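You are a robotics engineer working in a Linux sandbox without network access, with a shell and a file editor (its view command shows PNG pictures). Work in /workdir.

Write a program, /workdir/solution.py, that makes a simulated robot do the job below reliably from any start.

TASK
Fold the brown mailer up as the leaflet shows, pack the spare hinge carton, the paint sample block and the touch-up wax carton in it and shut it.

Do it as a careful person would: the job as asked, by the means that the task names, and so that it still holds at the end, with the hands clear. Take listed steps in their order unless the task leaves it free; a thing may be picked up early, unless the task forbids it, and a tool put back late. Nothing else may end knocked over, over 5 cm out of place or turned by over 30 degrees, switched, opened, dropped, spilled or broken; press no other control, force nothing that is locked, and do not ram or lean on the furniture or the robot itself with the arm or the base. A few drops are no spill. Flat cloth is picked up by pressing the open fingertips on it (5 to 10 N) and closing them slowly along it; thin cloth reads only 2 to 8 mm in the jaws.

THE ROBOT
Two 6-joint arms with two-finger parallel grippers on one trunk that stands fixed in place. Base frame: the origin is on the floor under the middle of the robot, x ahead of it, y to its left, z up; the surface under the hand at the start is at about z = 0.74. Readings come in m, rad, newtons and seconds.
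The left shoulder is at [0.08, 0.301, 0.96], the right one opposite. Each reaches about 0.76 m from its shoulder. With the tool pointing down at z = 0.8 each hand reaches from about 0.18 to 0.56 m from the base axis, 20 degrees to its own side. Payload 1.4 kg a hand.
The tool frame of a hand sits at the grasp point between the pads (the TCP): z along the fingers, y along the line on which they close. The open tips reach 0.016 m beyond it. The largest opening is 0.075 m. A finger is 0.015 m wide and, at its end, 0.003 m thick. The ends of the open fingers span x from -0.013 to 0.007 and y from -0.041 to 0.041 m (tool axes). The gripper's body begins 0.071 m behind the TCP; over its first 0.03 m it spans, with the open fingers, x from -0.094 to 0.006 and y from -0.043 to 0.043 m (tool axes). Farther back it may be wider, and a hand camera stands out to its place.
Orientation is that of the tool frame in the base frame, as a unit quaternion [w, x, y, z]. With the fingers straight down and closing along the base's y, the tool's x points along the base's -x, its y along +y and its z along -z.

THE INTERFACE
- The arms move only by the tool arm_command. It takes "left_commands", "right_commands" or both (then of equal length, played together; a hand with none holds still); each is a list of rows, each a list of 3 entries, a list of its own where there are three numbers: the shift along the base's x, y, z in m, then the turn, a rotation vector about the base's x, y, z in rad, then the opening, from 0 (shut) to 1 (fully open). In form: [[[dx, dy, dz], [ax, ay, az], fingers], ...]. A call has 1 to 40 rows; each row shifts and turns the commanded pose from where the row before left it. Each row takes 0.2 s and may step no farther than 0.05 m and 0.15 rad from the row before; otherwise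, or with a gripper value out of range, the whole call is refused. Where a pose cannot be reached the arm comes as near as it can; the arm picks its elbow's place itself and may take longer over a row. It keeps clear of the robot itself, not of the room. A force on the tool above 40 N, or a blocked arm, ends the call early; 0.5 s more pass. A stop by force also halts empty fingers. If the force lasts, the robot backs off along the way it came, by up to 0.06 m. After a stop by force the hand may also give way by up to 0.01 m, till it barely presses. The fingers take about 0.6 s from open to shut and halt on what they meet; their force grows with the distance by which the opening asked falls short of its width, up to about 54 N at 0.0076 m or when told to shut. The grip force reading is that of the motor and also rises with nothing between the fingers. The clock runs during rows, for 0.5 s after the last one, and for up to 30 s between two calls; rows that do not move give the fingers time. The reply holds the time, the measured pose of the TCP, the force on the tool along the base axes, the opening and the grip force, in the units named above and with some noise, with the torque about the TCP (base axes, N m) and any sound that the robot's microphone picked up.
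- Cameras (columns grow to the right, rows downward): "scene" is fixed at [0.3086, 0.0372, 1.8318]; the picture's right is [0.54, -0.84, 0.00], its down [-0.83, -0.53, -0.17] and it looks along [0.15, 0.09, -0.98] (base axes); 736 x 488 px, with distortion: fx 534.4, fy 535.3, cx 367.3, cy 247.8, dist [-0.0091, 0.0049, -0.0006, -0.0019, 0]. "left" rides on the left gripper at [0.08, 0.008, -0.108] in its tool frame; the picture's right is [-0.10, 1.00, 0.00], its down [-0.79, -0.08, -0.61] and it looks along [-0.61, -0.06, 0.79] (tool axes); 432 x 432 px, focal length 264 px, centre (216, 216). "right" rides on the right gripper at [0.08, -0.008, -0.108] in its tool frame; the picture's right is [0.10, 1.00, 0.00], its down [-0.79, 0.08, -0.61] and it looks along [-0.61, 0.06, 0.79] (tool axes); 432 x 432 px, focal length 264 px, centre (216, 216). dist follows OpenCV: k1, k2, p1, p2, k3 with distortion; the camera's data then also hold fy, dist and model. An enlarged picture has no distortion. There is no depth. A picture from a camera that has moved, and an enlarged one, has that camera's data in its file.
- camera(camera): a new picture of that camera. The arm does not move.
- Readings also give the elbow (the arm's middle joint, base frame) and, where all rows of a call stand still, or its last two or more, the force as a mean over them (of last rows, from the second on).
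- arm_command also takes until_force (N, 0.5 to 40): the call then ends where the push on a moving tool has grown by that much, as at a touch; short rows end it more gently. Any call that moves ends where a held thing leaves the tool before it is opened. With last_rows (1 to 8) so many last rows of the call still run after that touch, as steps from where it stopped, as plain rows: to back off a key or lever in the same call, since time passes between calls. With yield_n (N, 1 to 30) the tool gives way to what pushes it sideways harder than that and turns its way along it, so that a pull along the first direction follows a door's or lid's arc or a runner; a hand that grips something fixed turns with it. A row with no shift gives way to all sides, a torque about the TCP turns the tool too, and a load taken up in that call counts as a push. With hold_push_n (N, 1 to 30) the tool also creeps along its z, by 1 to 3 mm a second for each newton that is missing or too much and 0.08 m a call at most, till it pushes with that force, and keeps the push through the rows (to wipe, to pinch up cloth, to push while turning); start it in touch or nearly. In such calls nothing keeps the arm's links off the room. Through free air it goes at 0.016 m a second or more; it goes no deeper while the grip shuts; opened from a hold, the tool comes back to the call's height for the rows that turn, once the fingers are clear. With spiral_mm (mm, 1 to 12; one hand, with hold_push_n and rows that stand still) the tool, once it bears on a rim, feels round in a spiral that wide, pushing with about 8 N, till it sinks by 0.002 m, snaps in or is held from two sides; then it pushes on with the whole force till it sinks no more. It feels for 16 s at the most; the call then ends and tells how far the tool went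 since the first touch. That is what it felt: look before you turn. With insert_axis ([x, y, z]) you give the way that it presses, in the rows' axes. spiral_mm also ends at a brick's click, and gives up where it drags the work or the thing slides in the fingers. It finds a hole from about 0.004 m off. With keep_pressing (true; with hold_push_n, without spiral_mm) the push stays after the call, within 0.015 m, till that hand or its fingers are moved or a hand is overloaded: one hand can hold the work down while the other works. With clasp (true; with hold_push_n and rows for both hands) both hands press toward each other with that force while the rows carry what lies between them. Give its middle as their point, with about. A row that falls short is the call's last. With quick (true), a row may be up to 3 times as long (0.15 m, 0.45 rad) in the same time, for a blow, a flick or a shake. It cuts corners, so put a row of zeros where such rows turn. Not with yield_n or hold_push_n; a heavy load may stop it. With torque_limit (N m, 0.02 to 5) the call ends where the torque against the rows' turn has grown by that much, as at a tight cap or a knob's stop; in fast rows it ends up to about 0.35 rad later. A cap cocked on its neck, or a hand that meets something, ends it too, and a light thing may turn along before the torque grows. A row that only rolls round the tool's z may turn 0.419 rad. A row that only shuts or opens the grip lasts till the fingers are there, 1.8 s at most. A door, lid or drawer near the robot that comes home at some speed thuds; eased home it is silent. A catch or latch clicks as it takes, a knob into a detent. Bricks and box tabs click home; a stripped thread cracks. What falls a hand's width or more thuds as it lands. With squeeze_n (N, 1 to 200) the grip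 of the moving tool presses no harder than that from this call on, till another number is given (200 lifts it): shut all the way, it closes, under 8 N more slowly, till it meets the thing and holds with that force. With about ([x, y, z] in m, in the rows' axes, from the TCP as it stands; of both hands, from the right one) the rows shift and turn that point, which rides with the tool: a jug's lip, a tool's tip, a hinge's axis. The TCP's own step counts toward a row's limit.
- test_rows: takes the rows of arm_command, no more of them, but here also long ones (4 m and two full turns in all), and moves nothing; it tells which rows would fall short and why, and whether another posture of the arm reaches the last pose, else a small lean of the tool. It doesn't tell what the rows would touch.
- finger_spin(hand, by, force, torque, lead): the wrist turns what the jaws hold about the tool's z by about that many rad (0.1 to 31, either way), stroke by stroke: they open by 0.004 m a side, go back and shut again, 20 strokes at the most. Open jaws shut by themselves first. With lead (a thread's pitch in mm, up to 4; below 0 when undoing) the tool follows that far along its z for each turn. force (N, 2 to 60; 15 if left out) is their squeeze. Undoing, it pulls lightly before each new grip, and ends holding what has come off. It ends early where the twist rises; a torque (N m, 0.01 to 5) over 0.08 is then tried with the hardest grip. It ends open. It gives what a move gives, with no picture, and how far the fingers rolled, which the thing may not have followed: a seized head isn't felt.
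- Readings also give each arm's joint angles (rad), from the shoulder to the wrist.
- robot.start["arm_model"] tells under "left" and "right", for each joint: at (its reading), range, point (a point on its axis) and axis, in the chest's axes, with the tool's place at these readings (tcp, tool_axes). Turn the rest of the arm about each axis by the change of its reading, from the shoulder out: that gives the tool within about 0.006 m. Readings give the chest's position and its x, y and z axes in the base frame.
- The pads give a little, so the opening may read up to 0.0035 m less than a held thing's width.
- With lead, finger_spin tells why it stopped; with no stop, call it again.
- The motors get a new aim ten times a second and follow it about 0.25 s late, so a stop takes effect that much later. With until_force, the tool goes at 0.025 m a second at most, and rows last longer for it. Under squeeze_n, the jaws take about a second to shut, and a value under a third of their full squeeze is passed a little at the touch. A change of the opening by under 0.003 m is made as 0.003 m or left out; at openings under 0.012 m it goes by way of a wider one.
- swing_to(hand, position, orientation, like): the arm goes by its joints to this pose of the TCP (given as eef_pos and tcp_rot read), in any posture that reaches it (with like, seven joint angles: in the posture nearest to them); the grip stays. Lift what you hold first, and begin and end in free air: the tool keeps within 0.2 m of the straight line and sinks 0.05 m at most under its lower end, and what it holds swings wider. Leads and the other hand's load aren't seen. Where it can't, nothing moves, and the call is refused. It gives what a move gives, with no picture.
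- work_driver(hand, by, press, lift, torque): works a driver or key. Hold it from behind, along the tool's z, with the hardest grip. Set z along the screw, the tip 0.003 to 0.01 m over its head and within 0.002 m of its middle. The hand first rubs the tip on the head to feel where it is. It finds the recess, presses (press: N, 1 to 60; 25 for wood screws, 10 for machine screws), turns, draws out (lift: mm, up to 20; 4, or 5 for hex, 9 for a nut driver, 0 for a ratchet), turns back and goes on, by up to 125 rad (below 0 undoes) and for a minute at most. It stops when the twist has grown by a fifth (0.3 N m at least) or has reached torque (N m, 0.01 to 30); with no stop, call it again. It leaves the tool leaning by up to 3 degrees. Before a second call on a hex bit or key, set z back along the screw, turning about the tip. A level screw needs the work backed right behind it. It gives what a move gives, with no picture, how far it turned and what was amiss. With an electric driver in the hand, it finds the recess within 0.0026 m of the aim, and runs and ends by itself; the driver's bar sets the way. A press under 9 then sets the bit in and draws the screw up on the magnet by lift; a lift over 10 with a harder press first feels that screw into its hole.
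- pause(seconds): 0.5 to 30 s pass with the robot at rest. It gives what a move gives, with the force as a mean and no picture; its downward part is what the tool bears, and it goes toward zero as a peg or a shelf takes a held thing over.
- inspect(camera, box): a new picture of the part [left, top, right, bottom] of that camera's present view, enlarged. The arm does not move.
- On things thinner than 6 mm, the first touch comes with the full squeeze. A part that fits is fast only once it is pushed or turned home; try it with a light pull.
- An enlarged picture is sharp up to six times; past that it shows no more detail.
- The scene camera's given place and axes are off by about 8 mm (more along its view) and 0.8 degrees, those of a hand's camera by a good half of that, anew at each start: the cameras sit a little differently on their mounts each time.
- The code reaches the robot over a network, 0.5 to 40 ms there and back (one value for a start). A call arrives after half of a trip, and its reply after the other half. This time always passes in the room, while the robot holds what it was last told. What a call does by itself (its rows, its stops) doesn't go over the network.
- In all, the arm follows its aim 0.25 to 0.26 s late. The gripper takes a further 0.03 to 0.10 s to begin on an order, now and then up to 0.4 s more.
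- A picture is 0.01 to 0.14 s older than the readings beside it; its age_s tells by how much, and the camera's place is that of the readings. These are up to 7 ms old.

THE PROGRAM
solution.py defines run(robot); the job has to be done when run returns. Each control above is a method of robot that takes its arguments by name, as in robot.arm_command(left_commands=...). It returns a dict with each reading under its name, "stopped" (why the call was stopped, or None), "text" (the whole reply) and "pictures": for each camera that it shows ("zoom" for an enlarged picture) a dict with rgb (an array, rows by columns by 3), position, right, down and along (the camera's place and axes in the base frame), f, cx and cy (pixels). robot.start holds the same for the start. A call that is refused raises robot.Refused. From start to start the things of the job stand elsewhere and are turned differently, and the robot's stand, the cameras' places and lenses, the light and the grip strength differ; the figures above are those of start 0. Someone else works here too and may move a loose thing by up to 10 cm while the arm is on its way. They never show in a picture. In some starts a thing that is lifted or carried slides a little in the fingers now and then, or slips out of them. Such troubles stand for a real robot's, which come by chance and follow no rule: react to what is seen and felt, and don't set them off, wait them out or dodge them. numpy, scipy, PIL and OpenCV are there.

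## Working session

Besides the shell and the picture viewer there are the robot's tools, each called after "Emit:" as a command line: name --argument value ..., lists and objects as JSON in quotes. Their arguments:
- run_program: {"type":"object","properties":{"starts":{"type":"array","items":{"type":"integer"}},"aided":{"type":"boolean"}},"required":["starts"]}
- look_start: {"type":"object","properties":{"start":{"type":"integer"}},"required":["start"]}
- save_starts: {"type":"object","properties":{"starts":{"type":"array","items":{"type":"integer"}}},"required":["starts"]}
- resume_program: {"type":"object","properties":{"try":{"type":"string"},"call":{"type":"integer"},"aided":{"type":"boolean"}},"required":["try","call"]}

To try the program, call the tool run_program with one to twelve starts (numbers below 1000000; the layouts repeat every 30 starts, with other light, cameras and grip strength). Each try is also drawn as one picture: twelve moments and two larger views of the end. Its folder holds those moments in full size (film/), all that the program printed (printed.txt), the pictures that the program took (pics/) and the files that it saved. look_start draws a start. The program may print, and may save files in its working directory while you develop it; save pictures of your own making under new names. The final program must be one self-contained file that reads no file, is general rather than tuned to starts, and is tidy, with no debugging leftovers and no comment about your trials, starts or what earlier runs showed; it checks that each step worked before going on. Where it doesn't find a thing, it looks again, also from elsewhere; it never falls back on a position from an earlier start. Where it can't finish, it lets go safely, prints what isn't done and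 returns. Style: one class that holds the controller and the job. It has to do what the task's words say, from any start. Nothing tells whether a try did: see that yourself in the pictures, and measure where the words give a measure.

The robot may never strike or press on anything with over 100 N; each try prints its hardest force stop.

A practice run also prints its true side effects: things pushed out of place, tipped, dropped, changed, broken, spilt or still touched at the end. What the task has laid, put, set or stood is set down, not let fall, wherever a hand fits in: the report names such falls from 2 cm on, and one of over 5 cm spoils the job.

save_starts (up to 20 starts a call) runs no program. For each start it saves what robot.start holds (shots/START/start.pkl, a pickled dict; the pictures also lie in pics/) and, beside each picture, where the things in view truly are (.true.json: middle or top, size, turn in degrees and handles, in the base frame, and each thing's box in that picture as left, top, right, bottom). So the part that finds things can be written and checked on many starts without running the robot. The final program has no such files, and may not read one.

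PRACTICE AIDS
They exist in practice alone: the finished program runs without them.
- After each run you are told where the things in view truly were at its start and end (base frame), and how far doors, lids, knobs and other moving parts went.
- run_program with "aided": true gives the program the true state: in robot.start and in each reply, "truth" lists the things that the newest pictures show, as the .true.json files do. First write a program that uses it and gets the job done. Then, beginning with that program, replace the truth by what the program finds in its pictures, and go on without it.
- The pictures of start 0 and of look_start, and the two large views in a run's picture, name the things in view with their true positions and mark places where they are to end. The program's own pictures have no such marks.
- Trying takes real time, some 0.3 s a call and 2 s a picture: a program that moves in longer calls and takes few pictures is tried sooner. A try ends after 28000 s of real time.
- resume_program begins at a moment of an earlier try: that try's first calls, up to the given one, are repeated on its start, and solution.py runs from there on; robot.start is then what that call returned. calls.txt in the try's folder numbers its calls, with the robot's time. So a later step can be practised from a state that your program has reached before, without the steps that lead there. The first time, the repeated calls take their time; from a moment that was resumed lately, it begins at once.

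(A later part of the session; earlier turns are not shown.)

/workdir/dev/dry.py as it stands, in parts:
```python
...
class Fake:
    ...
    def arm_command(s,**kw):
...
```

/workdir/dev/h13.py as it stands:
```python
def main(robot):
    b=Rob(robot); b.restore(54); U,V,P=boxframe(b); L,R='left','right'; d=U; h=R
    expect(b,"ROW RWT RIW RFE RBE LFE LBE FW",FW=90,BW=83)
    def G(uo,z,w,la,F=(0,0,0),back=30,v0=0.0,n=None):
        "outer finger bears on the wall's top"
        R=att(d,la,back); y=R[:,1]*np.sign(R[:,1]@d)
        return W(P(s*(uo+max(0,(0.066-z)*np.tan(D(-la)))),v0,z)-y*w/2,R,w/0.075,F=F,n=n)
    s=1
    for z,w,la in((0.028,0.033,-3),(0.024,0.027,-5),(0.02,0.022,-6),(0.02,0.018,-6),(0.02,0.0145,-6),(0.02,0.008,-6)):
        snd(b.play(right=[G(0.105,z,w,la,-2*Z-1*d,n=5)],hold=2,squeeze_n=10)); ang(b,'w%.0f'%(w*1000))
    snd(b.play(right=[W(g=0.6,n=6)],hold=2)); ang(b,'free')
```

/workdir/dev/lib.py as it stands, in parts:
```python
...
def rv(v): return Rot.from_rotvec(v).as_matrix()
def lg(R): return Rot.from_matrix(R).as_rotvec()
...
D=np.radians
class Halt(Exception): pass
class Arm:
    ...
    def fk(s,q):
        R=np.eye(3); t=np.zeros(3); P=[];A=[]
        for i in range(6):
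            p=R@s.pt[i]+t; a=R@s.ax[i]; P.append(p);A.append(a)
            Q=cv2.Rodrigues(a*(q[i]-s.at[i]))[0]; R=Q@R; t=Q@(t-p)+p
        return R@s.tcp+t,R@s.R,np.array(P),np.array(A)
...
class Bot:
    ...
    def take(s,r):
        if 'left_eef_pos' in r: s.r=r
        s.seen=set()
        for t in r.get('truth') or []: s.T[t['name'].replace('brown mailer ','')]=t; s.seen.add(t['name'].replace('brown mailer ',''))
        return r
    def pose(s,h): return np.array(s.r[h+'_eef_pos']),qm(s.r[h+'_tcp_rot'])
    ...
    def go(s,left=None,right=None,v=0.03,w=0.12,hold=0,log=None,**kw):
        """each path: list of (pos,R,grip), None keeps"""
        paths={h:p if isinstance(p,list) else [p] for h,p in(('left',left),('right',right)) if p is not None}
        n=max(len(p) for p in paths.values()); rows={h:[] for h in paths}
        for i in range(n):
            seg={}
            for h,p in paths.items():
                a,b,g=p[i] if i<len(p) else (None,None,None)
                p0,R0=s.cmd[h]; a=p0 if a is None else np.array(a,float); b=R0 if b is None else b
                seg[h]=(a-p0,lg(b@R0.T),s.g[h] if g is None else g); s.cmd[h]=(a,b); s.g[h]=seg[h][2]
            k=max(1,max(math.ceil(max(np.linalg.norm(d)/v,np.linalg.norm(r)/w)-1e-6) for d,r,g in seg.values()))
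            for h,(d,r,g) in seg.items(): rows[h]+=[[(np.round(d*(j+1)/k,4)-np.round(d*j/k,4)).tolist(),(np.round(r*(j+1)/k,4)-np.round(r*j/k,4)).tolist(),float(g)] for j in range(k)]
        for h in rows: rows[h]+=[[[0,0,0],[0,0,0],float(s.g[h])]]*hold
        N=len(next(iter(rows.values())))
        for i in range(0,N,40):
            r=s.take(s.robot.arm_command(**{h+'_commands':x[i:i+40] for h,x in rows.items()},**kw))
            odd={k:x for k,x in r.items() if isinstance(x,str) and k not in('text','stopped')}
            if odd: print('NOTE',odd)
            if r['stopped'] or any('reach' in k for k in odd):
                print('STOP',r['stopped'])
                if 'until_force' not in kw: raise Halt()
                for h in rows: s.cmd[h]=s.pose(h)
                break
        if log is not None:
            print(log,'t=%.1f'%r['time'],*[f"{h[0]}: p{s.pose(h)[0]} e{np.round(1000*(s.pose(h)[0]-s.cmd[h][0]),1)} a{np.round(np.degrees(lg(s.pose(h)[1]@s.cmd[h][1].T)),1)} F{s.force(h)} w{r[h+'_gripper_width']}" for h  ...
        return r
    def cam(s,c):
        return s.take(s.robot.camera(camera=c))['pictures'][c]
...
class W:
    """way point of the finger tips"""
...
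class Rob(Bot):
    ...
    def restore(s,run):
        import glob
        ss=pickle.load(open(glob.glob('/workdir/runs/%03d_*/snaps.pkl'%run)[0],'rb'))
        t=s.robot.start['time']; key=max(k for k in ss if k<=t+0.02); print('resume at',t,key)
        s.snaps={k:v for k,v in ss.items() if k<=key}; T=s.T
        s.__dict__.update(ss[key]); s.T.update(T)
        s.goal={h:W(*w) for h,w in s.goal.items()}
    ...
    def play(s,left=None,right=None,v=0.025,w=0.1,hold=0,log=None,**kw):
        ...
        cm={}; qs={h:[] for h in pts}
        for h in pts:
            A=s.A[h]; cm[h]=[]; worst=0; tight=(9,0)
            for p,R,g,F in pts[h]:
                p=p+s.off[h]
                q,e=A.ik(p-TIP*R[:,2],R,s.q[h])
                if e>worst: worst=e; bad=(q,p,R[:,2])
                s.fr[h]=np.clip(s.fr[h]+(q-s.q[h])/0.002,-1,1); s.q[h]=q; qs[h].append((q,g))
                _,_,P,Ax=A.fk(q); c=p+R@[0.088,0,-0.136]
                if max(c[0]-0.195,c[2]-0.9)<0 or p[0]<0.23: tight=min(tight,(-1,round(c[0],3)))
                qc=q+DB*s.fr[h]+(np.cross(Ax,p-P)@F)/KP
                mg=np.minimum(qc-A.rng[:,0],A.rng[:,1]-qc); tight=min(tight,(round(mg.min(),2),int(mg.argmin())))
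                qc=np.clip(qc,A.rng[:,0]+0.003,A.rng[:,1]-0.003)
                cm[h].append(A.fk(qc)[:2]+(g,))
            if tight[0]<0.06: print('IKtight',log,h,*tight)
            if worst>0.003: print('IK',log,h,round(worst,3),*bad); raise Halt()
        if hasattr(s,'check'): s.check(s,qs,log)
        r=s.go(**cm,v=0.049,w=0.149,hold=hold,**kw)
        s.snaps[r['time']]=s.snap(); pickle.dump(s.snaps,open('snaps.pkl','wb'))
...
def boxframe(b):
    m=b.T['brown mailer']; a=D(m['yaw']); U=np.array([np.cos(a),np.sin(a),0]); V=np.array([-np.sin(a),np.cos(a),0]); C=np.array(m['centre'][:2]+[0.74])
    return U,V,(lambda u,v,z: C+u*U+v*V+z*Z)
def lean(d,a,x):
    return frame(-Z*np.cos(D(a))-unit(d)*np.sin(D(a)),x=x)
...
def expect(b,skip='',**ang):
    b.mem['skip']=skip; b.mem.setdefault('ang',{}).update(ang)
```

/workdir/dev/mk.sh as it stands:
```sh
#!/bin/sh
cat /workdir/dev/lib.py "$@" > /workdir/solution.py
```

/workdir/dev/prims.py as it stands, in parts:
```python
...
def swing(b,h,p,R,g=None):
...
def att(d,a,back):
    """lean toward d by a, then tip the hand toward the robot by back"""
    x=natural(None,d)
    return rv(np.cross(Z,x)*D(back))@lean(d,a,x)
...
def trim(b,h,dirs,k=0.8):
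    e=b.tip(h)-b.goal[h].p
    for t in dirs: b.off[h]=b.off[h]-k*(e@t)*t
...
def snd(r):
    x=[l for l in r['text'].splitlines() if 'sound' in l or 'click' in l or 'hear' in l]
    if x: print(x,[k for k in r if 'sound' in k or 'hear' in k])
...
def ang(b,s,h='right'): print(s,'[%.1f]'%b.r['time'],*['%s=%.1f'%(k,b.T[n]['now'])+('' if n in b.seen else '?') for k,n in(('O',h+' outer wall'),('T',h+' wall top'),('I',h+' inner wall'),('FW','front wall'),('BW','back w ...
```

Emit:
resume_program --try "054_start16" --call 124 --aided true

```text
start 16: the program ran to its end; ended at 351 s after 1 calls; force stops 0; side effects: spares front is still touched; spares right side is still touched; spares right inner is still touched; picture: runs/069_start16/film.png
truly, at the start (base frame, m): brown mailer middle [0.429, -0.071, 0.741], turned 0.0 degrees; spare hinge carton middle [0.408, 0.501, 0.75], turned -63.0 degrees; brown mailer inside top [0.429, -0.067, 0.743], turned 0.0 degrees; paint sample block middle [0.252, 0.528, 0.748], turned -93.0 degrees; touch-up wax carton middle [0.399, -0.301, 0.749], turned 15.0 degrees; brown mailer left wall top middle [0.257, -0.071, 0.741], turned to 0.0 degrees (shut 90.0, open 0.0); brown mailer left outer wall middle [0.293, -0.071, 0.741], turned to 0.0 degrees (shut 90.0, open 0.0); brown mailer left inner wall middle [0.222, -0.071, 0.741], turned to 0.0 degrees (shut 90.0, open 0.0); brown mailer left back ear middle [0.301, 0.021, 0.741], turned to 0.0 degrees (shut 90.0, open 0.0); brown mailer left front ear middle [0.302, -0.164, 0.741], turned to -0.0 degrees (shut 90.0, open 0.0); brown mailer back wall middle [0.429, 0.023, 0.741], turned to -0.0 degrees (shut 90.0, open 0.0); brown mailer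 left lid wing middle [0.312, 0.116, 0.741], turned to 0.0 degrees (shut 90.0, open 0.0); brown mailer front wall middle [0.429, -0.165, 0.741], turned to 0.0 degrees (shut 90.0, open 0.0); brown mailer lid middle [0.429, 0.115, 0.741], turned to -0.0 degrees (shut 90.0, open 0.0); brown mailer right outer wall middle [0.565, -0.071, 0.741], turned to 0.0 degrees (shut 90.0, open 0.0); brown mailer right back ear middle [0.556, 0.022, 0.741], turned to 0.0 degrees (shut 90.0, open 0.0)
truly, at the end (base frame, m): brown mailer middle [0.392, -0.006, 0.741], turned -92.0 degrees; spare hinge carton middle [0.408, 0.501, 0.75], turned -63.0 degrees; paint sample block middle [0.252, 0.528, 0.748], turned -93.0 degrees; touch-up wax carton middle [0.322, -0.439, 0.749], turned 9.0 degrees; brown mailer right front ear middle [0.353, -0.104, 0.773], turned to 91.5 degrees (shut 90.0, open 0.0); brown mailer right inner wall middle [0.389, -0.091, 0.779], turned to 79.1 degrees (shut 90.0, open 0.0); brown mailer right outer wall middle [0.388, -0.11, 0.774], turned to 88.7 degrees (shut 90.0, open 0.0); brown mailer right wall top middle [0.388, -0.108, 0.807], turned to 77.9 degrees (shut 90.0, open 0.0); brown mailer left front ear middle [0.361, 0.099, 0.773], turned to 81.8 degrees (shut 90.0, open 0.0); brown mailer right back ear middle [0.426, -0.108, 0.776], turned to 89.3 degrees (shut 90.0, open 0.0); brown mailer front wall middle [0.33, -0.004, 0.774], turned to 88.6 degrees (shut 90.0, open 0.0); brown mailer left outer wall middle [0.397, 0.129, 0.742], turned to 0.2 degrees (shut 90.0, open 0.0); brown mailer left back ear middle [0.435, 0.1, 0.776], turned to 73.5 degrees (shut 90.0, open 0.0); brown mailer back wall middle [0.458, -0.009, 0.774], turned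 to 82.9 degrees (shut 90.0, open 0.0); brown mailer left wall top middle [0.399, 0.165, 0.742], turned to -0.0 degrees (shut 90.0, open 0.0); brown mailer right lid wing middle [0.451, -0.125, 0.866], turned to 1.1 degrees (shut 90.0, open 0.0)
truly, parts that move: brown mailer left wall top turns from 90 (shut) to 0 (open) degrees: 0 at the start, 0 to 0 on the way, -0 at the end; brown mailer left outer wall turns from 90 (shut) to 0 (open) degrees: 0 at the start, 0 to 0.8 on the way, 0.2 at the end; brown mailer left inner wall turns from 90 (shut) to 0 (open) degrees: 0 at the start, 0 to 0 on the way, -0 at the end; brown mailer left back ear turns from 90 (shut) to 0 (open) degrees: 0 at the start, 0 to 73.6 on the way, 73.5 at the end; brown mailer left front ear turns from 90 (shut) to 0 (open) degrees: -0 at the start, -0 to 81.9 on the way, 81.8 at the end; brown mailer back wall turns from 90 (shut) to 0 (open) degrees: -0 at the start, -0 to 89 on the way, 82.9 at the end; brown mailer left lid wing turns from 90 (shut) to 0 (open) degrees: 0 at the start, 0 to 1.3 on the way, 1.3 at the end; brown mailer front wall turns from 90 (shut) to 0 (open) degrees: 0 at the start, 0 to 89.6 on the way, 88.6 at the end
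resume at 350.2 350.2
NOTE {'right hand out of reach, approached as far as the arm can': 'row 3 (row 3: the arm would meet the other arm; short by 0.006 m and 0.017 rad)'}
STOP None
halted
```

```bash
cd /workdir; python3 - <<'EOF'
s=open('dev/h13.py').read()
s=s.replace("    s=1\n","    s=1\n    p=b.goal[L].p; b.play(left=[W(n=3),W(g=0.4,n=4)],hold=1); b.play(left=[W(p+0.06*Z),W(p+0.08*Z-0.15*U+0.03*V)],v=0.02); ang(b,'Loff')\n")
open('dev/h13.py','w').write(s)
EOF
sh dev/mk.sh dev/prims.py dev/h13.py; python3 dev/dry.py 16 350.2 2>&1 | tail -6
```

```text
9
lines;
| last: ['w8 [366.4] O', 'free [368.5]']
```

Emit:
resume_program --try "054_start16" --call 124 --aided true

```text
start 16: the program ran to its end; ended at 354 s after 2 calls; force stops 0; side effects: spares right side is still touched; spares right inner is still touched; picture: runs/070_start16/film.png
truly, at the start (base frame, m): brown mailer middle [0.429, -0.071, 0.741], turned 0.0 degrees; spare hinge carton middle [0.408, 0.501, 0.75], turned -63.0 degrees; brown mailer inside top [0.429, -0.067, 0.743], turned 0.0 degrees; paint sample block middle [0.252, 0.528, 0.748], turned -93.0 degrees; touch-up wax carton middle [0.399, -0.301, 0.749], turned 15.0 degrees; brown mailer left wall top middle [0.257, -0.071, 0.741], turned to 0.0 degrees (shut 90.0, open 0.0); brown mailer left outer wall middle [0.293, -0.071, 0.741], turned to 0.0 degrees (shut 90.0, open 0.0); brown mailer left inner wall middle [0.222, -0.071, 0.741], turned to 0.0 degrees (shut 90.0, open 0.0); brown mailer left back ear middle [0.301, 0.021, 0.741], turned to 0.0 degrees (shut 90.0, open 0.0); brown mailer left front ear middle [0.302, -0.164, 0.741], turned to -0.0 degrees (shut 90.0, open 0.0);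 brown mailer back wall middle [0.429, 0.023, 0.741], turned to -0.0 degrees (shut 90.0, open 0.0); brown mailer left lid wing middle [0.312, 0.116, 0.741], turned to 0.0 degrees (shut 90.0, open 0.0); brown mailer front wall middle [0.429, -0.165, 0.741], turned to 0.0 degrees (shut 90.0, open 0.0); brown mailer lid middle [0.429, 0.115, 0.741], turned to -0.0 degrees (shut 90.0, open 0.0); brown mailer right outer wall middle [0.565, -0.071, 0.741], turned to 0.0 degrees (shut 90.0, open 0.0); brown mailer right back ear middle [0.556, 0.022, 0.741], turned to 0.0 degrees (shut 90.0, open 0.0)
truly, at the end (base frame, m): brown mailer middle [0.39, -0.01, 0.741], turned -92.0 degrees; spare hinge carton middle [0.408, 0.501, 0.75], turned -63.0 degrees; brown mailer inside top [0.394, -0.01, 0.743], turned -92.0 degrees; paint sample block middle [0.252, 0.528, 0.748], turned -93.0 degrees; touch-up wax carton middle [0.322, -0.439, 0.749], turned 9.0 degrees; brown mailer right front ear middle [0.351, -0.108, 0.774], turned to 91.3 degrees (shut 90.0, open 0.0); brown mailer right inner wall middle [0.387, -0.093, 0.78], turned to 75.5 degrees (shut 90.0, open 0.0); brown mailer right outer wall middle [0.386, -0.114, 0.774], turned to 88.5 degrees (shut 90.0, open 0.0); brown mailer right wall top middle [0.386, -0.111, 0.807], turned to 78.0 degrees (shut 90.0, open 0.0); brown mailer right back ear middle [0.424, -0.112, 0.776], turned to 89.3 degrees (shut 90.0, open 0.0); brown mailer left front ear middle [0.359, 0.095, 0.774], turned to 81.8 degrees (shut 90.0, open 0.0); brown mailer front wall middle [0.327, -0.007, 0.774], turned to 87.4 degrees (shut 90.0, open 0.0); brown mailer left back ear middle [0.434, 0.096, 0.776], turned to 73.5 degrees (shut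 90.0, open 0.0); brown mailer left outer wall middle [0.396, 0.126, 0.742], turned to 0.1 degrees (shut 90.0, open 0.0); brown mailer back wall middle [0.456, -0.012, 0.774], turned to 82.9 degrees (shut 90.0, open 0.0); brown mailer left lid wing middle [0.459, 0.104, 0.866], turned to 1.3 degrees (shut 90.0, open 0.0)
truly, parts that move: brown mailer left wall top turns from 90 (shut) to 0 (open) degrees: 0 at the start, 0 to 0 on the way, -0 at the end; brown mailer left outer wall turns from 90 (shut) to 0 (open) degrees: 0 at the start, 0 to 0.2 on the way, 0.1 at the end; brown mailer left inner wall turns from 90 (shut) to 0 (open) degrees: 0 at the start, 0 to 0 on the way, 0 at the end; brown mailer left back ear turns from 90 (shut) to 0 (open) degrees: 0 at the start, 0 to 73.5 on the way, 73.5 at the end; brown mailer left front ear turns from 90 (shut) to 0 (open) degrees: -0 at the start, -0 to 81.8 on the way, 81.8 at the end; brown mailer back wall turns from 90 (shut) to 0 (open) degrees: -0 at the start, -0 to 82.9 on the way, 82.9 at the end; brown mailer left lid wing turns from 90 (shut) to 0 (open) degrees: 0 at the start, 0 to 1.3 on the way, 1.3 at the end; brown mailer front wall turns from 90 (shut) to 0 (open) degrees: 0 at the start, 0 to 88.6 on the way, 87.4 at the end
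resume at 350.2 350.2
NOTE {'left hand out of reach, approached as far as the arm can': 'row 2 (row 2: the arm would meet the other arm; short by 0.009 m and 0.0 rad)'}
STOP None
halted
```

```bash
cd /workdir; python3 - <<'EOF'
s=open('dev/h13.py').read()
s=s.replace("b.play(left=[W(n=3),W(g=0.4,n=4)],hold=1); b.play(left=[W(p+0.06*Z),W(p+0.08*Z-0.15*U+0.03*V)],v=0.02)","b.play(left=[W(g=0.4,F=b.goal[L].F,n=4)],hold=1); b.play(left=[W(p-0.018*U+0.012*Z,n=3),W(p+0.05*Z-0.025*U),W(p+0.08*Z-0.15*U+0.03*V)],v=0.02)")
open('dev/h13.py','w').write(s)
EOF
sh dev/mk.sh dev/prims.py dev/h13.py; python3 dev/dry.py 16 350.2 2>&1 | tail -6
```

```text
9
lines;
| last: ['w8 [366.0] O', 'free [368.1]']
```

Emit:
resume_program --try "054_start16" --call 124 --aided true

```text
start 16: the program ran to its end; ended at 362 s after 6 calls; force stops 0; side effects: spares right side is still touched; spares right inner is still touched; picture: runs/071_start16/film.png
truly, at the start (base frame, m): brown mailer middle [0.429, -0.071, 0.741], turned 0.0 degrees; spare hinge carton middle [0.408, 0.501, 0.75], turned -63.0 degrees; brown mailer inside top [0.429, -0.067, 0.743], turned 0.0 degrees; paint sample block middle [0.252, 0.528, 0.748], turned -93.0 degrees; touch-up wax carton middle [0.399, -0.301, 0.749], turned 15.0 degrees; brown mailer left wall top middle [0.257, -0.071, 0.741], turned to 0.0 degrees (shut 90.0, open 0.0); brown mailer left outer wall middle [0.293, -0.071, 0.741], turned to 0.0 degrees (shut 90.0, open 0.0); brown mailer left inner wall middle [0.222, -0.071, 0.741], turned to 0.0 degrees (shut 90.0, open 0.0); brown mailer left back ear middle [0.301, 0.021, 0.741], turned to 0.0 degrees (shut 90.0, open 0.0); brown mailer left front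 ear middle [0.302, -0.164, 0.741], turned to -0.0 degrees (shut 90.0, open 0.0); brown mailer back wall middle [0.429, 0.023, 0.741], turned to -0.0 degrees (shut 90.0, open 0.0); brown mailer left lid wing middle [0.312, 0.116, 0.741], turned to 0.0 degrees (shut 90.0, open 0.0); brown mailer front wall middle [0.429, -0.165, 0.741], turned to 0.0 degrees (shut 90.0, open 0.0); brown mailer lid middle [0.429, 0.115, 0.741], turned to -0.0 degrees (shut 90.0, open 0.0); brown mailer right outer wall middle [0.565, -0.071, 0.741], turned to 0.0 degrees (shut 90.0, open 0.0); brown mailer right back ear middle [0.556, 0.022, 0.741], turned to 0.0 degrees (shut 90.0, open 0.0)
truly, at the end (base frame, m): brown mailer middle [0.407, -0.008, 0.741], turned -92.0 degrees; spare hinge carton middle [0.408, 0.501, 0.75], turned -63.0 degrees; brown mailer inside top [0.411, -0.008, 0.743], turned -92.0 degrees; paint sample block middle [0.252, 0.528, 0.748], turned -93.0 degrees; touch-up wax carton middle [0.322, -0.439, 0.749], turned 9.0 degrees; brown mailer right front ear middle [0.366, -0.106, 0.775], turned to 90.7 degrees (shut 90.0, open 0.0); brown mailer right outer wall middle [0.403, -0.111, 0.774], turned to 90.3 degrees (shut 90.0, open 0.0); brown mailer right inner wall middle [0.403, -0.101, 0.777], turned to 101.7 degrees (shut 90.0, open 0.0); brown mailer right wall top middle [0.403, -0.108, 0.808], turned to 71.1 degrees (shut 90.0, open 0.0); brown mailer right back ear middle [0.441, -0.109, 0.776], turned to 91.0 degrees (shut 90.0, open 0.0); brown mailer front wall middle [0.342, -0.006, 0.774], turned to 84.0 degrees (shut 90.0, open 0.0); brown mailer back wall middle [0.472, -0.011, 0.774], turned to 83.2 degrees (shut 90.0, open 0.0); brown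 mailer right lid wing middle [0.466, -0.127, 0.866], turned to 1.1 degrees (shut 90.0, open 0.0); brown mailer left inner wall middle [0.415, 0.199, 0.742], turned to -0.0 degrees (shut 90.0, open 0.0); brown mailer left lid wing middle [0.474, 0.106, 0.866], turned to 1.3 degrees (shut 90.0, open 0.0); brown mailer left front ear middle [0.373, 0.097, 0.775], turned to 81.7 degrees (shut 90.0, open 0.0)
truly, parts that move: brown mailer left wall top turns from 90 (shut) to 0 (open) degrees: 0 at the start, 0 to 0 on the way, 0 at the end; brown mailer left outer wall turns from 90 (shut) to 0 (open) degrees: 0 at the start, 0 to 0.2 on the way, 0.1 at the end; brown mailer left inner wall turns from 90 (shut) to 0 (open) degrees: 0 at the start, 0 to 0 on the way, -0 at the end; brown mailer left back ear turns from 90 (shut) to 0 (open) degrees: 0 at the start, 0 to 73.5 on the way, 73.5 at the end; brown mailer left front ear turns from 90 (shut) to 0 (open) degrees: -0 at the start, -0 to 81.8 on the way, 81.7 at the end; brown mailer back wall turns from 90 (shut) to 0 (open) degrees: -0 at the start, -0 to 83.2 on the way, 83.2 at the end; brown mailer left lid wing turns from 90 (shut) to 0 (open) degrees: 0 at the start, 0 to 1.3 on the way, 1.3 at the end; brown mailer front wall turns from 90 (shut) to 0 (open) degrees: 0 at the start, 0 to 88.6 on the way, 84 at the end
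resume at 350.2 350.2
Loff [354.9] O=88.5 T=77.9 I=75.5 FW=87.4 BW=82.9 FE=91.3 BE=89.3 t 0 [-1 -2  1] w36.7 [-12  10  -8]
w33 [356.8] O=88.7 T=77.9 I=80.7 FW=86.7 BW=83.0 FE=90.6 BE=89.3 t 1 [-3 -2  1] w33.0 [-5  7 -2]
w27 [358.8] O=89.0 T=78.0 I=88.3 FW=85.7 BW=83.1 FE=89.9 BE=89.4 t 0 [-3 -2  2] w26.4 [-5  9 -3]
w22 [360.7] O=90.2 T=75.3 I=94.3 FW=84.1 BW=83.2 FE=89.8 BE=91.4 t 0 [-4 -2  4] w21.1 [-4 12  1]
NOTE {'stopped in row 3 (right hand)': 'the held thing left the tool; the commanded pose is now the measured one'}
STOP stopped in row 3 (right hand): the held thing left the tool; the commanded pose is now the measured one
halted
```

```bash
cd /workdir; grep " 358.8 s" runs/071_start16/calls.txt
python3 - <<'EOF'
s=open('dev/lib.py').read()
old=s[s.index("        for i in range(0,N,40):"):s.index("        if log is not None:\n            print(log,'t=")]
new='''        i=0; fix={}
        while i<N:
            part={h:[list(y) for y in x[i:i+40]] for h,x in rows.items()}
            for h,(d,a) in fix.items(): part[h].insert(0,[np.round(d,4).tolist(),np.round(a,4).tolist(),part[h][0][2]]); part[h]=part[h][:40]
            k=len(next(iter(part.values())))-bool(fix); fix={}
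            r=s.take(s.robot.arm_command(**{h+'_commands':x for h,x in part.items()},**kw))
            odd={k:x for k,x in r.items() if isinstance(x,str) and k not in('text','stopped')}
            if r['stopped'] and 'held thing' in r['stopped']:
                j=i+int(r['stopped'].split('row ')[1].split()[0]); print('(held-stop at',j,'of',N,')'); j=min(j,N-1)
                for h in rows:
                    p,R=s.cmd[h]
                    for d,a,g in rows[h][:j-1:-1] if j else rows[h][::-1]: p=p-d; R=rv(-np.array(a))@R
                    fix[h]=(p-s.pose(h)[0],lg(R@s.pose(h)[1].T))
                i=j; continue
            if odd: print('NOTE',odd)
            if r['stopped'] or any('reach' in k for k in odd):
                print('STOP',r['stopped'])
                if 'until_force' not in kw: raise Halt()
                for h in rows: s.cmd[h]=s.pose(h)
                break
            i+=k
'''
open('dev/lib.py','w').write(s.replace(old,new))
EOF
cat > dev/h14.py <<'EOF'
def main(robot):
    b=Rob(robot); b.restore(71); U,V,P=boxframe(b); L,R='left','right'; d=U; h=R
    expect(b,"ROW RWT RIW RFE RBE LFE LBE FW",FW=86,BW=83)
    Rl=lean(-U,43,U)
    swing(b,L,P(-0.16,-0.02,0.13),Rl,1)
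    b.play(left=[W(P(-0.085,0.008,0.10)),W(P(-0.085,0.008,0.076))],v=0.015,hold=1); trim(b,L,[U,V]); ang(b,'above')
    for z in(0.072,0.069,0.066,0.063,0.06):
        snd(b.play(left=[W(P(-0.085,0.008,z),n=3)],hold=1)); ang(b,'z%.0f'%(z*1000))
        if b.T['back wall']['now']>87: break
    g=b.goal[R]
    for w in(0.022,0.018,0.0145,0.008):
        snd(b.play(right=[W(g.p+(g.g*0.075-w)/2*U,g=w/0.075,F=g.F,n=5)],hold=2,squeeze_n=10)); ang(b,'w%.0f'%(w*1000))
    snd(b.play(right=[W(g=0.6,n=6)],hold=2)); ang(b,'free')
EOF
sh dev/mk.sh dev/prims.py dev/h14.py; python3 dev/dry.py 16 358.8 2>&1 | tail -6
```

```text
128 358.8 s arm_command
IK~ main:549 l.fing/LLW=0@1 l.body/LLW=0@1 of 3
IK~ main:549 l.fing/LLW=0@1 l.body/LLW=0@1 of 3
IK~ main:549 l.fing/LLW=0@1 l.body/LLW=0@1 of 3
IK~ main:549 l.fing/LLW=0@1 l.body/LLW=0@1 of 3
IK~ main:549 l.fing/LLW=0@1 l.body/LLW=0@1 of 3
| last: ['w8 [381.7] O', 'free [383.8]']
```

```bash
cd /workdir; python3 - <<'EOF'
s=open('dev/h14.py').read()
s=s.replace("Rl=lean(-U,43,U)","Rl=rv(U*D(22))@lean(-U,43,U)").replace("Rl,1)","Rl,0)").replace("0.008,0.10","0.036,0.10").replace("-0.085,0.008","-0.085,0.04")
open('dev/h14.py','w').write(s)
EOF
sh dev/mk.sh dev/prims.py dev/h14.py; python3 dev/dry.py 16 358.8 2>&1 | tail -6
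```

```text
IK~ main:549 l.body/LLW=1@1 of 3
IK~ main:549 l.body/LLW=1@1 of 3
IK~ main:549 l.body/LLW=1@1 of 3
IK~ main:549 l.body/LLW=2@1 of 3
IK~ main:549 l.body/LLW=2@1 of 3
| last: ['w8 [381.9] O', 'free [384.0]']
```

Emit:
resume_program --try "071_start16" --call 128 --aided true

```text
start 16: the program ran to its end; ended at 385 s after 12 calls; force stops 0; side effects: spares right side is still touched; spares right inner is still touched; picture: runs/072_start16/film.png
truly, at the start (base frame, m): brown mailer middle [0.429, -0.071, 0.741], turned 0.0 degrees; spare hinge carton middle [0.408, 0.501, 0.75], turned -63.0 degrees; brown mailer inside top [0.429, -0.067, 0.743], turned 0.0 degrees; paint sample block middle [0.252, 0.528, 0.748], turned -93.0 degrees; touch-up wax carton middle [0.399, -0.301, 0.749], turned 15.0 degrees; brown mailer left wall top middle [0.257, -0.071, 0.741], turned to 0.0 degrees (shut 90.0, open 0.0); brown mailer left outer wall middle [0.293, -0.071, 0.741], turned to 0.0 degrees (shut 90.0, open 0.0); brown mailer left inner wall middle [0.222, -0.071, 0.741], turned to 0.0 degrees (shut 90.0, open 0.0); brown mailer left back ear middle [0.301, 0.021, 0.741], turned to 0.0 degrees (shut 90.0, open 0.0); brown mailer left front ear middle [0.302, -0.164, 0.741], turned to -0.0 degrees (shut 90.0, open 0.0); brown mailer back wall middle [0.429, 0.023, 0.741], turned to -0.0 degrees (shut 90.0, open 0.0); brown mailer left lid wing middle [0.312, 0.116, 0.741], turned to 0.0 degrees (shut 90.0, open 0.0); brown mailer front wall middle [0.429, -0.165, 0.741], turned to 0.0 degrees (shut 90.0, open 0.0); brown mailer lid middle [0.429, 0.115, 0.741], turned to -0.0 degrees (shut 90.0, open 0.0); brown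 mailer right outer wall middle [0.565, -0.071, 0.741], turned to 0.0 degrees (shut 90.0, open 0.0); brown mailer right back ear middle [0.556, 0.022, 0.741], turned to 0.0 degrees (shut 90.0, open 0.0)
truly, at the end (base frame, m): brown mailer middle [0.409, -0.032, 0.742], turned -94.0 degrees; spare hinge carton middle [0.408, 0.501, 0.75], turned -63.0 degrees; brown mailer inside top [0.413, -0.032, 0.743], turned -94.0 degrees; paint sample block middle [0.252, 0.528, 0.748], turned -93.0 degrees; touch-up wax carton middle [0.322, -0.439, 0.749], turned 9.0 degrees; brown mailer right front ear middle [0.365, -0.13, 0.776], turned to 89.5 degrees (shut 90.0, open 0.0); brown mailer right inner wall middle [0.403, -0.114, 0.784], turned to 88.2 degrees (shut 90.0, open 0.0); brown mailer right outer wall middle [0.402, -0.136, 0.775], turned to 87.9 degrees (shut 90.0, open 0.0); brown mailer left back ear middle [0.455, 0.073, 0.776], turned to 73.3 degrees (shut 90.0, open 0.0); brown mailer right wall top middle [0.402, -0.134, 0.809], turned to 60.3 degrees (shut 90.0, open 0.0); brown mailer left lid wing middle [0.48, 0.08, 0.866], turned to 1.3 degrees (shut 90.0, open 0.0); brown mailer left front ear middle [0.378, 0.074, 0.775], turned to 81.6 degrees (shut 90.0, open 0.0); brown mailer left outer wall middle [0.418, 0.104, 0.741], turned to 0.1 degrees (shut 90.0, open 0.0); brown mailer front wall middle [0.344, -0.028, 0.774], turned to 83.9 degrees (shut 90.0, open 0.0); brown mailer left wall top middle [0.42, 0.139, 0.741], turned to 0.0 degrees (shut 90.0, open 0.0); brown mailer left inner wall middle [0.422, 0.175, 0.742], turned to -0.0 degrees (shut 90.0, open 0.0)
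truly, parts that move: brown mailer left wall top turns from 90 (shut) to 0 (open) degrees: 0 at the start, 0 to 0 on the way, 0 at the end; brown mailer left outer wall turns from 90 (shut) to 0 (open) degrees: 0 at the start, 0 to 1.2 on the way, 0.1 at the end; brown mailer left inner wall turns from 90 (shut) to 0 (open) degrees: 0 at the start, 0 to 0 on the way, -0 at the end; brown mailer left back ear turns from 90 (shut) to 0 (open) degrees: 0 at the start, -5.3 to 125.5 on the way, 73.3 at the end; brown mailer left front ear turns from 90 (shut) to 0 (open) degrees: -0 at the start, -9.3 to 153.8 on the way, 81.6 at the end; brown mailer back wall turns from 90 (shut) to 0 (open) degrees: -0 at the start, -0 to 138.1 on the way, 83.2 at the end; brown mailer left lid wing turns from 90 (shut) to 0 (open) degrees: 0 at the start, 0 to 2.7 on the way, 1.3 at the end; brown mailer front wall turns from 90 (shut) to 0 (open) degrees: 0 at the start, 0 to 140.7 on the way, 83.9 at the end
resume at 358.8 358.8
above [367.9] O=89.0 T=77.9 I=88.6 FW=85.6 BW=83.2? FE=89.9 BE=89.4 t 0 [-2 -2  1] w26.4 [-5  9 -3]
z72 [369.2] O=89.0 T=77.9 I=88.6 FW=85.6 BW=83.2? FE=89.9 BE=89.4 t 0 [-2 -2  1] w26.4 [-5  9 -3]
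z69 [370.6] O=89.0 T=77.9 I=88.6 FW=85.6 BW=83.2? FE=89.9 BE=89.4 t 0 [-2 -3  2] w26.4 [-5  9 -3]
z66 [371.9] O=89.0 T=77.9 I=88.7 FW=85.6 BW=83.2? FE=89.9 BE=89.4 t 0 [-2 -2  1] w26.4 [-5  9 -3]
z63 [373.2] O=89.0 T=77.9 I=88.7 FW=85.6 BW=83.2? FE=89.9 BE=89.4 t 0 [-2 -2  1] w26.4 [-5  9 -3]
z60 [374.6] O=89.0 T=77.9 I=88.7 FW=85.6 BW=83.2? FE=89.9 BE=89.4 t 0 [-2 -2  3] w26.4 [-5  9 -3]
w22 [376.5] O=89.3 T=75.8 I=95.0 FW=84.1 BW=83.2? FE=89.8 BE=89.5 t 0 [1 3 0] w21.1 [-3  9 -3]
w18 [378.5] O=89.5 T=71.4 I=102.6 FW=84.0 BW=83.2? FE=89.5 BE=89.5 t 0 [ 2  2 -1] w16.7 [-3  9 -3]
w14 [380.4] O=89.8 T=69.5 I=107.7 FW=84.0 BW=83.2? FE=89.5 BE=89.6 t 0 [ 2  3 -1] w12.9 [-4  9 -3]
w8 [382.5] O=90.3 T=68.4 I=111.6 FW=83.9 BW=83.2? FE=89.9 BE=89.9 t 0 [2 3 0] w8.7 [-4 12 -3]
free [384.7] O=87.9 T=60.3 I=88.2 FW=83.9 BW=83.2? FE=89.5 BE=89.2 t 0 [ 2  2 -2] w44.9 [-4  5 -3]
```

```bash
cd /workdir; grep " 366.5 s" runs/068_start16/calls.txt
python3 - <<'EOF'
s=open('dev/lib.py').read()
s=s.replace("_,_,P,Ax=A.fk(q); c=","_,_,P,Ax=A.fk(q); pf=p+s.mem.get('at',{}).get(h,0)*R[:,2]; c=").replace("np.cross(Ax,p-P)@F","np.cross(Ax,pf-P)@F")
open('dev/lib.py','w').write(s)
EOF
cat > dev/h15.py <<'EOF'
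def main(robot):
    b=Rob(robot); b.restore(68); U,V,P=boxframe(b); L,R='left','right'; h=R; d=U
    expect(b,"ROW RWT RIW RFE RBE L",FW=90,BW=90,L=-22)
    Q=lambda z,back,w,F=(0,0,0),v=0.034,n=None: W(P(0.105-w/2,v,z),att(d,0,back),w/0.075,F=F,n=n)
    b.play(right=[Q(0.03,25,0.024,v=0.0,n=5)],hold=1); ang(b,'w24')
    b.play(right=[Q(0.032,48,0.024)],v=0.006,w=0.06,hold=1); trim(b,h,[U,V]); ang(b,'lean')
    b.mem['at']={R:-0.087}
    for f in(3,10,20):
        snd(b.play(right=[Q(0.02,48,0.024,-f*Z,n=4)],hold=1)); ang(b,'palm%d'%f)
    for w in(0.018,0.014,0.006):
        snd(b.play(right=[Q(0.02,48,w,-20*Z,n=5)],hold=2,squeeze_n=30)); ang(b,'w%d'%(w*1000))
    snd(b.play(right=[Q(0.02,48,0.016,-20*Z,n=5)],hold=2)); ang(b,'open')
    snd(b.play(right=[Q(0.02,48,0.016,-28*Z,n=5)],hold=2)); ang(b,'palm28')
    b.cam(L)
    snd(b.play(right=[W(n=3),W(g=0.6,n=4)],v=0.015,hold=2)); ang(b,'free')
EOF
sh dev/mk.sh dev/prims.py dev/h15.py; python3 dev/dry.py 16 366.5 2>&1 | tail -6
```

```text
133 366.5 s arm_command
12
lines;
| last: ['palm28 [384.', 'free [387.2]']
```

Emit:
resume_program --try "068_start16" --call 133 --aided true

```text
start 16: the program crashed; ended at 377 s after 7 calls; force stops 0; side effects: spares right side is still touched; spares right inner is still touched; spares left front ear is still touched; spares left back ear is still touched; spares right roll is still touched; picture: runs/073_start16/film.png
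truly, at the start (base frame, m): brown mailer middle [0.429, -0.071, 0.741], turned 0.0 degrees; spare hinge carton middle [0.408, 0.501, 0.75], turned -63.0 degrees; brown mailer inside top [0.429, -0.067, 0.743], turned 0.0 degrees; paint sample block middle [0.252, 0.528, 0.748], turned -93.0 degrees; touch-up wax carton middle [0.399, -0.301, 0.749], turned 15.0 degrees; brown mailer left wall top middle [0.257, -0.071, 0.741], turned to 0.0 degrees (shut 90.0, open 0.0); brown mailer left outer wall middle [0.293, -0.071, 0.741], turned to 0.0 degrees (shut 90.0, open 0.0); brown mailer left inner wall middle [0.222, -0.071, 0.741], turned to 0.0 degrees (shut 90.0, open 0.0); brown mailer left back ear middle [0.301, 0.021, 0.741], turned to 0.0 degrees (shut 90.0, open 0.0); brown mailer left front ear middle [0.302, -0.164, 0.741], turned to -0.0 degrees (shut 90.0, open 0.0); brown mailer back wall middle [0.429, 0.023, 0.741], turned to -0.0 degrees (shut 90.0, open 0.0); brown mailer left lid wing middle [0.312, 0.116, 0.741], turned to 0.0 degrees (shut 90.0, open 0.0); brown mailer front wall middle [0.429, -0.165, 0.741], turned to 0.0 degrees (shut 90.0, open 0.0); brown mailer lid middle [0.429, 0.115, 0.741], turned to -0.0 degrees (shut 90.0, open 0.0); brown mailer right outer wall middle [0.565, -0.071, 0.741], turned to 0.0 degrees (shut 90.0, open 0.0); brown mailer right back ear middle [0.556, 0.022, 0.741], turned to 0.0 degrees (shut 90.0, open 0.0)
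truly, at the end (base frame, m): brown mailer middle [0.433, 0.0, 0.742], turned -86.0 degrees; spare hinge carton middle [0.408, 0.501, 0.75], turned -63.0 degrees; brown mailer inside top [0.437, 0.0, 0.743], turned -86.0 degrees; paint sample block middle [0.252, 0.528, 0.748], turned -93.0 degrees; brown mailer right outer wall middle [0.44, -0.103, 0.774], turned to 89.7 degrees (shut 90.0, open 0.0); brown mailer right inner wall middle [0.439, -0.094, 0.777], turned to 105.2 degrees (shut 90.0, open 0.0); brown mailer right wall top middle [0.44, -0.1, 0.808], turned to 70.2 degrees (shut 90.0, open 0.0); brown mailer left front ear middle [0.388, 0.111, 0.772], turned to 59.4 degrees (shut 90.0, open 0.0); brown mailer right front ear middle [0.406, -0.102, 0.772], turned to 89.6 degrees (shut 90.0, open 0.0); brown mailer left back ear middle [0.463, 0.117, 0.772], turned to 56.8 degrees (shut 90.0, open 0.0); brown mailer left outer wall middle [0.424, 0.136, 0.742], turned to 0.6 degrees (shut 90.0, open 0.0); brown mailer left wall top middle [0.421, 0.172, 0.742], turned to 0.0 degrees (shut 90.0, open 0.0); brown mailer left lid wing middle [0.504, 0.121, 0.864], turned to 1.3 degrees (shut 90.0, open 0.0); brown mailer back wall middle [0.494, 0.004, 0.774], turned to 91.1 degrees (shut 90.0, open 0.0); brown mailer right lid wing middle [0.521, -0.11, 0.864], turned to 0.1 degrees (shut 90.0, open 0.0); brown mailer left inner wall middle [0.419, 0.207, 0.743], turned to -0.0 degrees (shut 90.0, open 0.0)
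truly, parts that move: brown mailer left wall top turns from 90 (shut) to 0 (open) degrees: 0 at the start, 0 to 0 on the way, 0 at the end; brown mailer left outer wall turns from 90 (shut) to 0 (open) degrees: 0 at the start, 0 to 5.5 on the way, 0.6 at the end; brown mailer left inner wall turns from 90 (shut) to 0 (open) degrees: 0 at the start, 0 to 0 on the way, -0 at the end; brown mailer left back ear turns from 90 (shut) to 0 (open) degrees: 0 at the start, 0 to 64.5 on the way, 56.8 at the end; brown mailer left front ear turns from 90 (shut) to 0 (open) degrees: -0 at the start, -0 to 70 on the way, 59.4 at the end; brown mailer back wall turns from 90 (shut) to 0 (open) degrees: -0 at the start, -0 to 91.3 on the way, 91.1 at the end; brown mailer left lid wing turns from 90 (shut) to 0 (open) degrees: 0 at the start, 0 to 1.3 on the way, 1.3 at the end; brown mailer front wall turns from 90 (shut) to 0 (open) degrees: 0 at the start, 0 to 92.2 on the way, 91.3 at the end
resume at 366.5 366.5
w24 [368.2] O=88.9 T=71.1 I=93.3 FW=91.3 BW=89.0? FE=90.2 BE=89.5 t 0 [ 3  3 -2] w24.1 [-10   8  -4]
lean [370.4] O=89.1 T=72.1 I=95.5 FW=91.3? BW=91.3 FE=90.2 BE=89.5 t 0 [0 1 2] w24.1 [-10   7  -4]
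palm3 [371.9] O=88.9 T=74.9 I=90.5 FW=91.3? BW=91.2 FE=89.7 BE=89.5 t 0 [-7 -1 13] w24.0 [1 8 8]
palm10 [373.4] O=88.9 T=75.1 I=90.2 FW=91.3? BW=91.2 FE=89.6 BE=89.5 t 0 [-8  0 20] w24.0 [0 8 5]
palm20 [375.0] O=88.9 T=75.4 I=89.9 FW=91.3? BW=91.2 FE=89.5 BE=89.5 t 0 [-7  1 27] w24.0 [-4  9  0]
(held-stop at 4 of 7 )
Traceback (most recent call last):
  File "solution.py", line 165, in run
    try: main(robot)
         ~~~~^^^^^^^
  File "solution.py", line 552, in main
    snd(b.play(right=[Q(0.02,48,w,-20*Z,n=5)],hold=2,squeeze_n=30)); ang(b,'w%d'%(w*1000))
        ~~~~~~^^^^^^^^^^^^^^^^^^^^^^^^^^^^^^^^^^^^^^^^^^^^^^^^^^^^
  File "solution.py", line 157, in play
    r=s.go(**cm,v=0.049,w=0.149,hold=hold,**kw)
  File "solution.py", line 75, in go
    r=s.take(s.robot.arm_command(**{h+'_commands':x for h,x in part.items()},**kw))
             ~~~~~~~~~~~~~~~~~~~^^^^^^^^^^^^^^^^^^^^^^^^^^^^^^^^^^^^^^^^^^^^^^^^^^
Refused: row 1 steps farther than a row can; nothing moved
```

```bash
cd /workdir
python3 - <<'EOF'
s=open('dev/lib.py').read()
old=s[s.index("            for h,(d,a) in fix.items(): part"):s.index("            r=s.take(s.robot.arm_command(**{h+'_commands':x for h,x in part")]
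new='''            m=3 if fix else 0
            for h,(d,a) in fix.items(): part[h]=([[np.round(d/3,4).tolist(),np.round(a/3,4).tolist(),part[h][0][2]]]*3+part[h])[:40]
            k=len(next(iter(part.values())))-m; fix={}
'''
s=s.replace(old,new).replace("j=i+int(r['stopped'].split('row ')[1].split()[0]);","j=max(i,i-m+int(r['stopped'].split('row ')[1].split()[0]));")
open('dev/lib.py','w').write(s)
EOF
cat > dev/h15.py <<'EOF'
def main(robot):
    b=Rob(robot); b.restore(71); U,V,P=boxframe(b); L,R='left','right'; h=R; d=U
    expect(b,"ROW RWT RIW RFE RBE L",FW=86,BW=83)
    Q=lambda z,back,w,F=(0,0,0),v=0.034,n=None: W(P(0.105-w/2,v,z),att(d,0,back),w/0.075,F=F,n=n)
    b.play(right=[Q(0.032,48,0.028,v=0.02)],v=0.006,w=0.06,hold=1); ang(b,'lean'); U,V,P=boxframe(b)
    b.mem['at']={R:-0.087}
    for f in(3,20):
        snd(b.play(right=[Q(0.02,48,0.028,-f*Z,n=4,v=0.025)],hold=1)); ang(b,'palm%d'%f)
    snd(b.play(right=[Q(0.02,48,0.01,-8*Z,n=3,v=0.025)],hold=0,squeeze_n=30)); ang(b,'w10')
    snd(b.play(right=[W(g=0,F=-8*Z,n=4),W(F=-22*Z,n=4)],hold=2,squeeze_n=30)); ang(b,'shut')
    snd(b.play(right=[W(g=0.2,F=-22*Z,n=5)],hold=2)); ang(b,'open')
    snd(b.play(right=[W(F=-28*Z,n=5)],hold=2)); ang(b,'palm28')
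    snd(b.play(right=[W(n=3),W(g=0.6,n=4)],v=0.015,hold=2)); ang(b,'free')
EOF
sh dev/mk.sh dev/prims.py dev/h15.py; python3 dev/dry.py 16 358.8 2>&1 | tail -6
```

```text
9
lines;
| last: ['palm28 [371.', 'free [373.4]']
```

Emit:
resume_program --try "071_start16" --call 128 --aided true

```text
start 16: the program ran to its end; ended at 374 s after 8 calls; force stops 0; side effects: spares right side is still touched; spares right inner is still touched; spares front is still touched; picture: runs/074_start16/film.png
truly, at the start (base frame, m): brown mailer middle [0.429, -0.071, 0.741], turned 0.0 degrees; spare hinge carton middle [0.408, 0.501, 0.75], turned -63.0 degrees; brown mailer inside top [0.429, -0.067, 0.743], turned 0.0 degrees; paint sample block middle [0.252, 0.528, 0.748], turned -93.0 degrees; touch-up wax carton middle [0.399, -0.301, 0.749], turned 15.0 degrees; brown mailer left wall top middle [0.257, -0.071, 0.741], turned to 0.0 degrees (shut 90.0, open 0.0); brown mailer left outer wall middle [0.293, -0.071, 0.741], turned to 0.0 degrees (shut 90.0, open 0.0); brown mailer left inner wall middle [0.222, -0.071, 0.741], turned to 0.0 degrees (shut 90.0, open 0.0); brown mailer left back ear middle [0.301, 0.021, 0.741], turned to 0.0 degrees (shut 90.0, open 0.0); brown mailer left front ear middle [0.302, -0.164, 0.741], turned to -0.0 degrees (shut 90.0, open 0.0); brown mailer back wall middle [0.429, 0.023, 0.741], turned to -0.0 degrees (shut 90.0, open 0.0); brown mailer left lid wing middle [0.312, 0.116, 0.741], turned to 0.0 degrees (shut 90.0, open 0.0); brown mailer front wall middle [0.429, -0.165, 0.741], turned to 0.0 degrees (shut 90.0, open 0.0); brown mailer lid middle [0.429, 0.115, 0.741], turned to -0.0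 degrees (shut 90.0, open 0.0); brown mailer right outer wall middle [0.565, -0.071, 0.741], turned to 0.0 degrees (shut 90.0, open 0.0); brown mailer right back ear middle [0.556, 0.022, 0.741], turned to 0.0 degrees (shut 90.0, open 0.0)
truly, at the end (base frame, m): brown mailer middle [0.442, -0.022, 0.741], turned -77.0 degrees; spare hinge carton middle [0.408, 0.501, 0.75], turned -63.0 degrees; brown mailer inside top [0.446, -0.021, 0.743], turned -77.0 degrees; paint sample block middle [0.252, 0.528, 0.748], turned -93.0 degrees; touch-up wax carton middle [0.322, -0.439, 0.749], turned 9.0 degrees; brown mailer right front ear middle [0.432, -0.127, 0.774], turned to 89.8 degrees (shut 90.0, open 0.0); brown mailer right inner wall middle [0.462, -0.104, 0.781], turned to 90.9 degrees (shut 90.0, open 0.0); brown mailer right outer wall middle [0.467, -0.123, 0.774], turned to 88.4 degrees (shut 90.0, open 0.0); brown mailer right wall top middle [0.466, -0.121, 0.808], turned to 64.5 degrees (shut 90.0, open 0.0); brown mailer right back ear middle [0.503, -0.11, 0.776], turned to 89.3 degrees (shut 90.0, open 0.0); brown mailer front wall middle [0.381, -0.036, 0.774], turned to 87.8 degrees (shut 90.0, open 0.0); brown mailer back wall middle [0.506, -0.006, 0.774], turned to 82.9 degrees (shut 90.0, open 0.0); brown mailer right lid wing middle [0.532, -0.12, 0.866], turned to 1.1 degrees (shut 90.0, open 0.0); brown mailer left inner wall middle [0.394, 0.18, 0.742], turned to -0.0 degrees (shut 90.0, open 0.0); brown mailer left lid wing middle [0.477, 0.106, 0.866], turned to 1.3 degrees (shut 90.0, open 0.0); brown mailer lid middle [0.505, -0.007, 0.866], turned to 12.0 degrees (shut 90.0, open 0.0)
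truly, parts that move: brown mailer left wall top turns from 90 (shut) to 0 (open) degrees: 0 at the start, 0 to 0 on the way, 0 at the end; brown mailer left outer wall turns from 90 (shut) to 0 (open) degrees: 0 at the start, 0 to 0 on the way, 0 at the end; brown mailer left inner wall turns from 90 (shut) to 0 (open) degrees: 0 at the start, 0 to 0 on the way, -0 at the end; brown mailer left back ear turns from 90 (shut) to 0 (open) degrees: 0 at the start, 0 to 0 on the way, 0 at the end; brown mailer left front ear turns from 90 (shut) to 0 (open) degrees: -0 at the start, -0 to 81.7 on the way, 81.7 at the end; brown mailer back wall turns from 90 (shut) to 0 (open) degrees: -0 at the start, -0 to 83.1 on the way, 82.9 at the end; brown mailer left lid wing turns from 90 (shut) to 0 (open) degrees: 0 at the start, 0 to 1.3 on the way, 1.3 at the end; brown mailer front wall turns from 90 (shut) to 0 (open) degrees: 0 at the start, 0 to 91.2 on the way, 87.8 at the end
resume at 358.8 358.8
lean [360.7] O=88.9 T=76.5 I=88.5 FW=84.2 BW=83.1 FE=89.6 BE=89.4? t 2 [0 1 1] w26.4 [-7  1 -5]
palm3 [362.2] O=89.1 T=75.1 I=89.9 FW=91.2 BW=83.0 FE=89.5 BE=89.4? t 0 [-6 -2  9] w26.5 [-1  7  6]
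palm20 [363.8] O=89.1 T=75.2 I=89.7 FW=91.2 BW=83.0 FE=89.5 BE=89.4? t 0 [-6 -2 26] w26.5 [-5  9  1]
w10 [364.9] O=90.1 T=71.5 I=101.3 FW=91.0 BW=83.0 FE=89.7 BE=89.4? t 0 [0 4 9] w18.4 [-1 14  5]
shut [367.9] O=90.4 T=68.6 I=109.1 FW=90.9 BW=83.1 FE=91.1 BE=89.4? t 0 [ 1  4 18] w15.0 [-8 13  0]
open [369.9] O=90.4 T=68.8 I=105.4 FW=90.4 BW=83.0 FE=90.6 BE=89.4? t 0 [ 0  2 19] w19.7 [-9 15 -1]
palm28 [371.8] O=90.4 T=68.9 I=105.4 FW=90.4 BW=83.0 FE=91.9 BE=89.4? t 0 [ 0  3 22] w19.6 [-10  15  -3]
free [374.3] O=88.4 T=64.5 I=90.9 FW=87.8 BW=82.9 FE=89.8 BE=89.4? t 0 [0 2 0] w44.5 [ 1 10  8]
```

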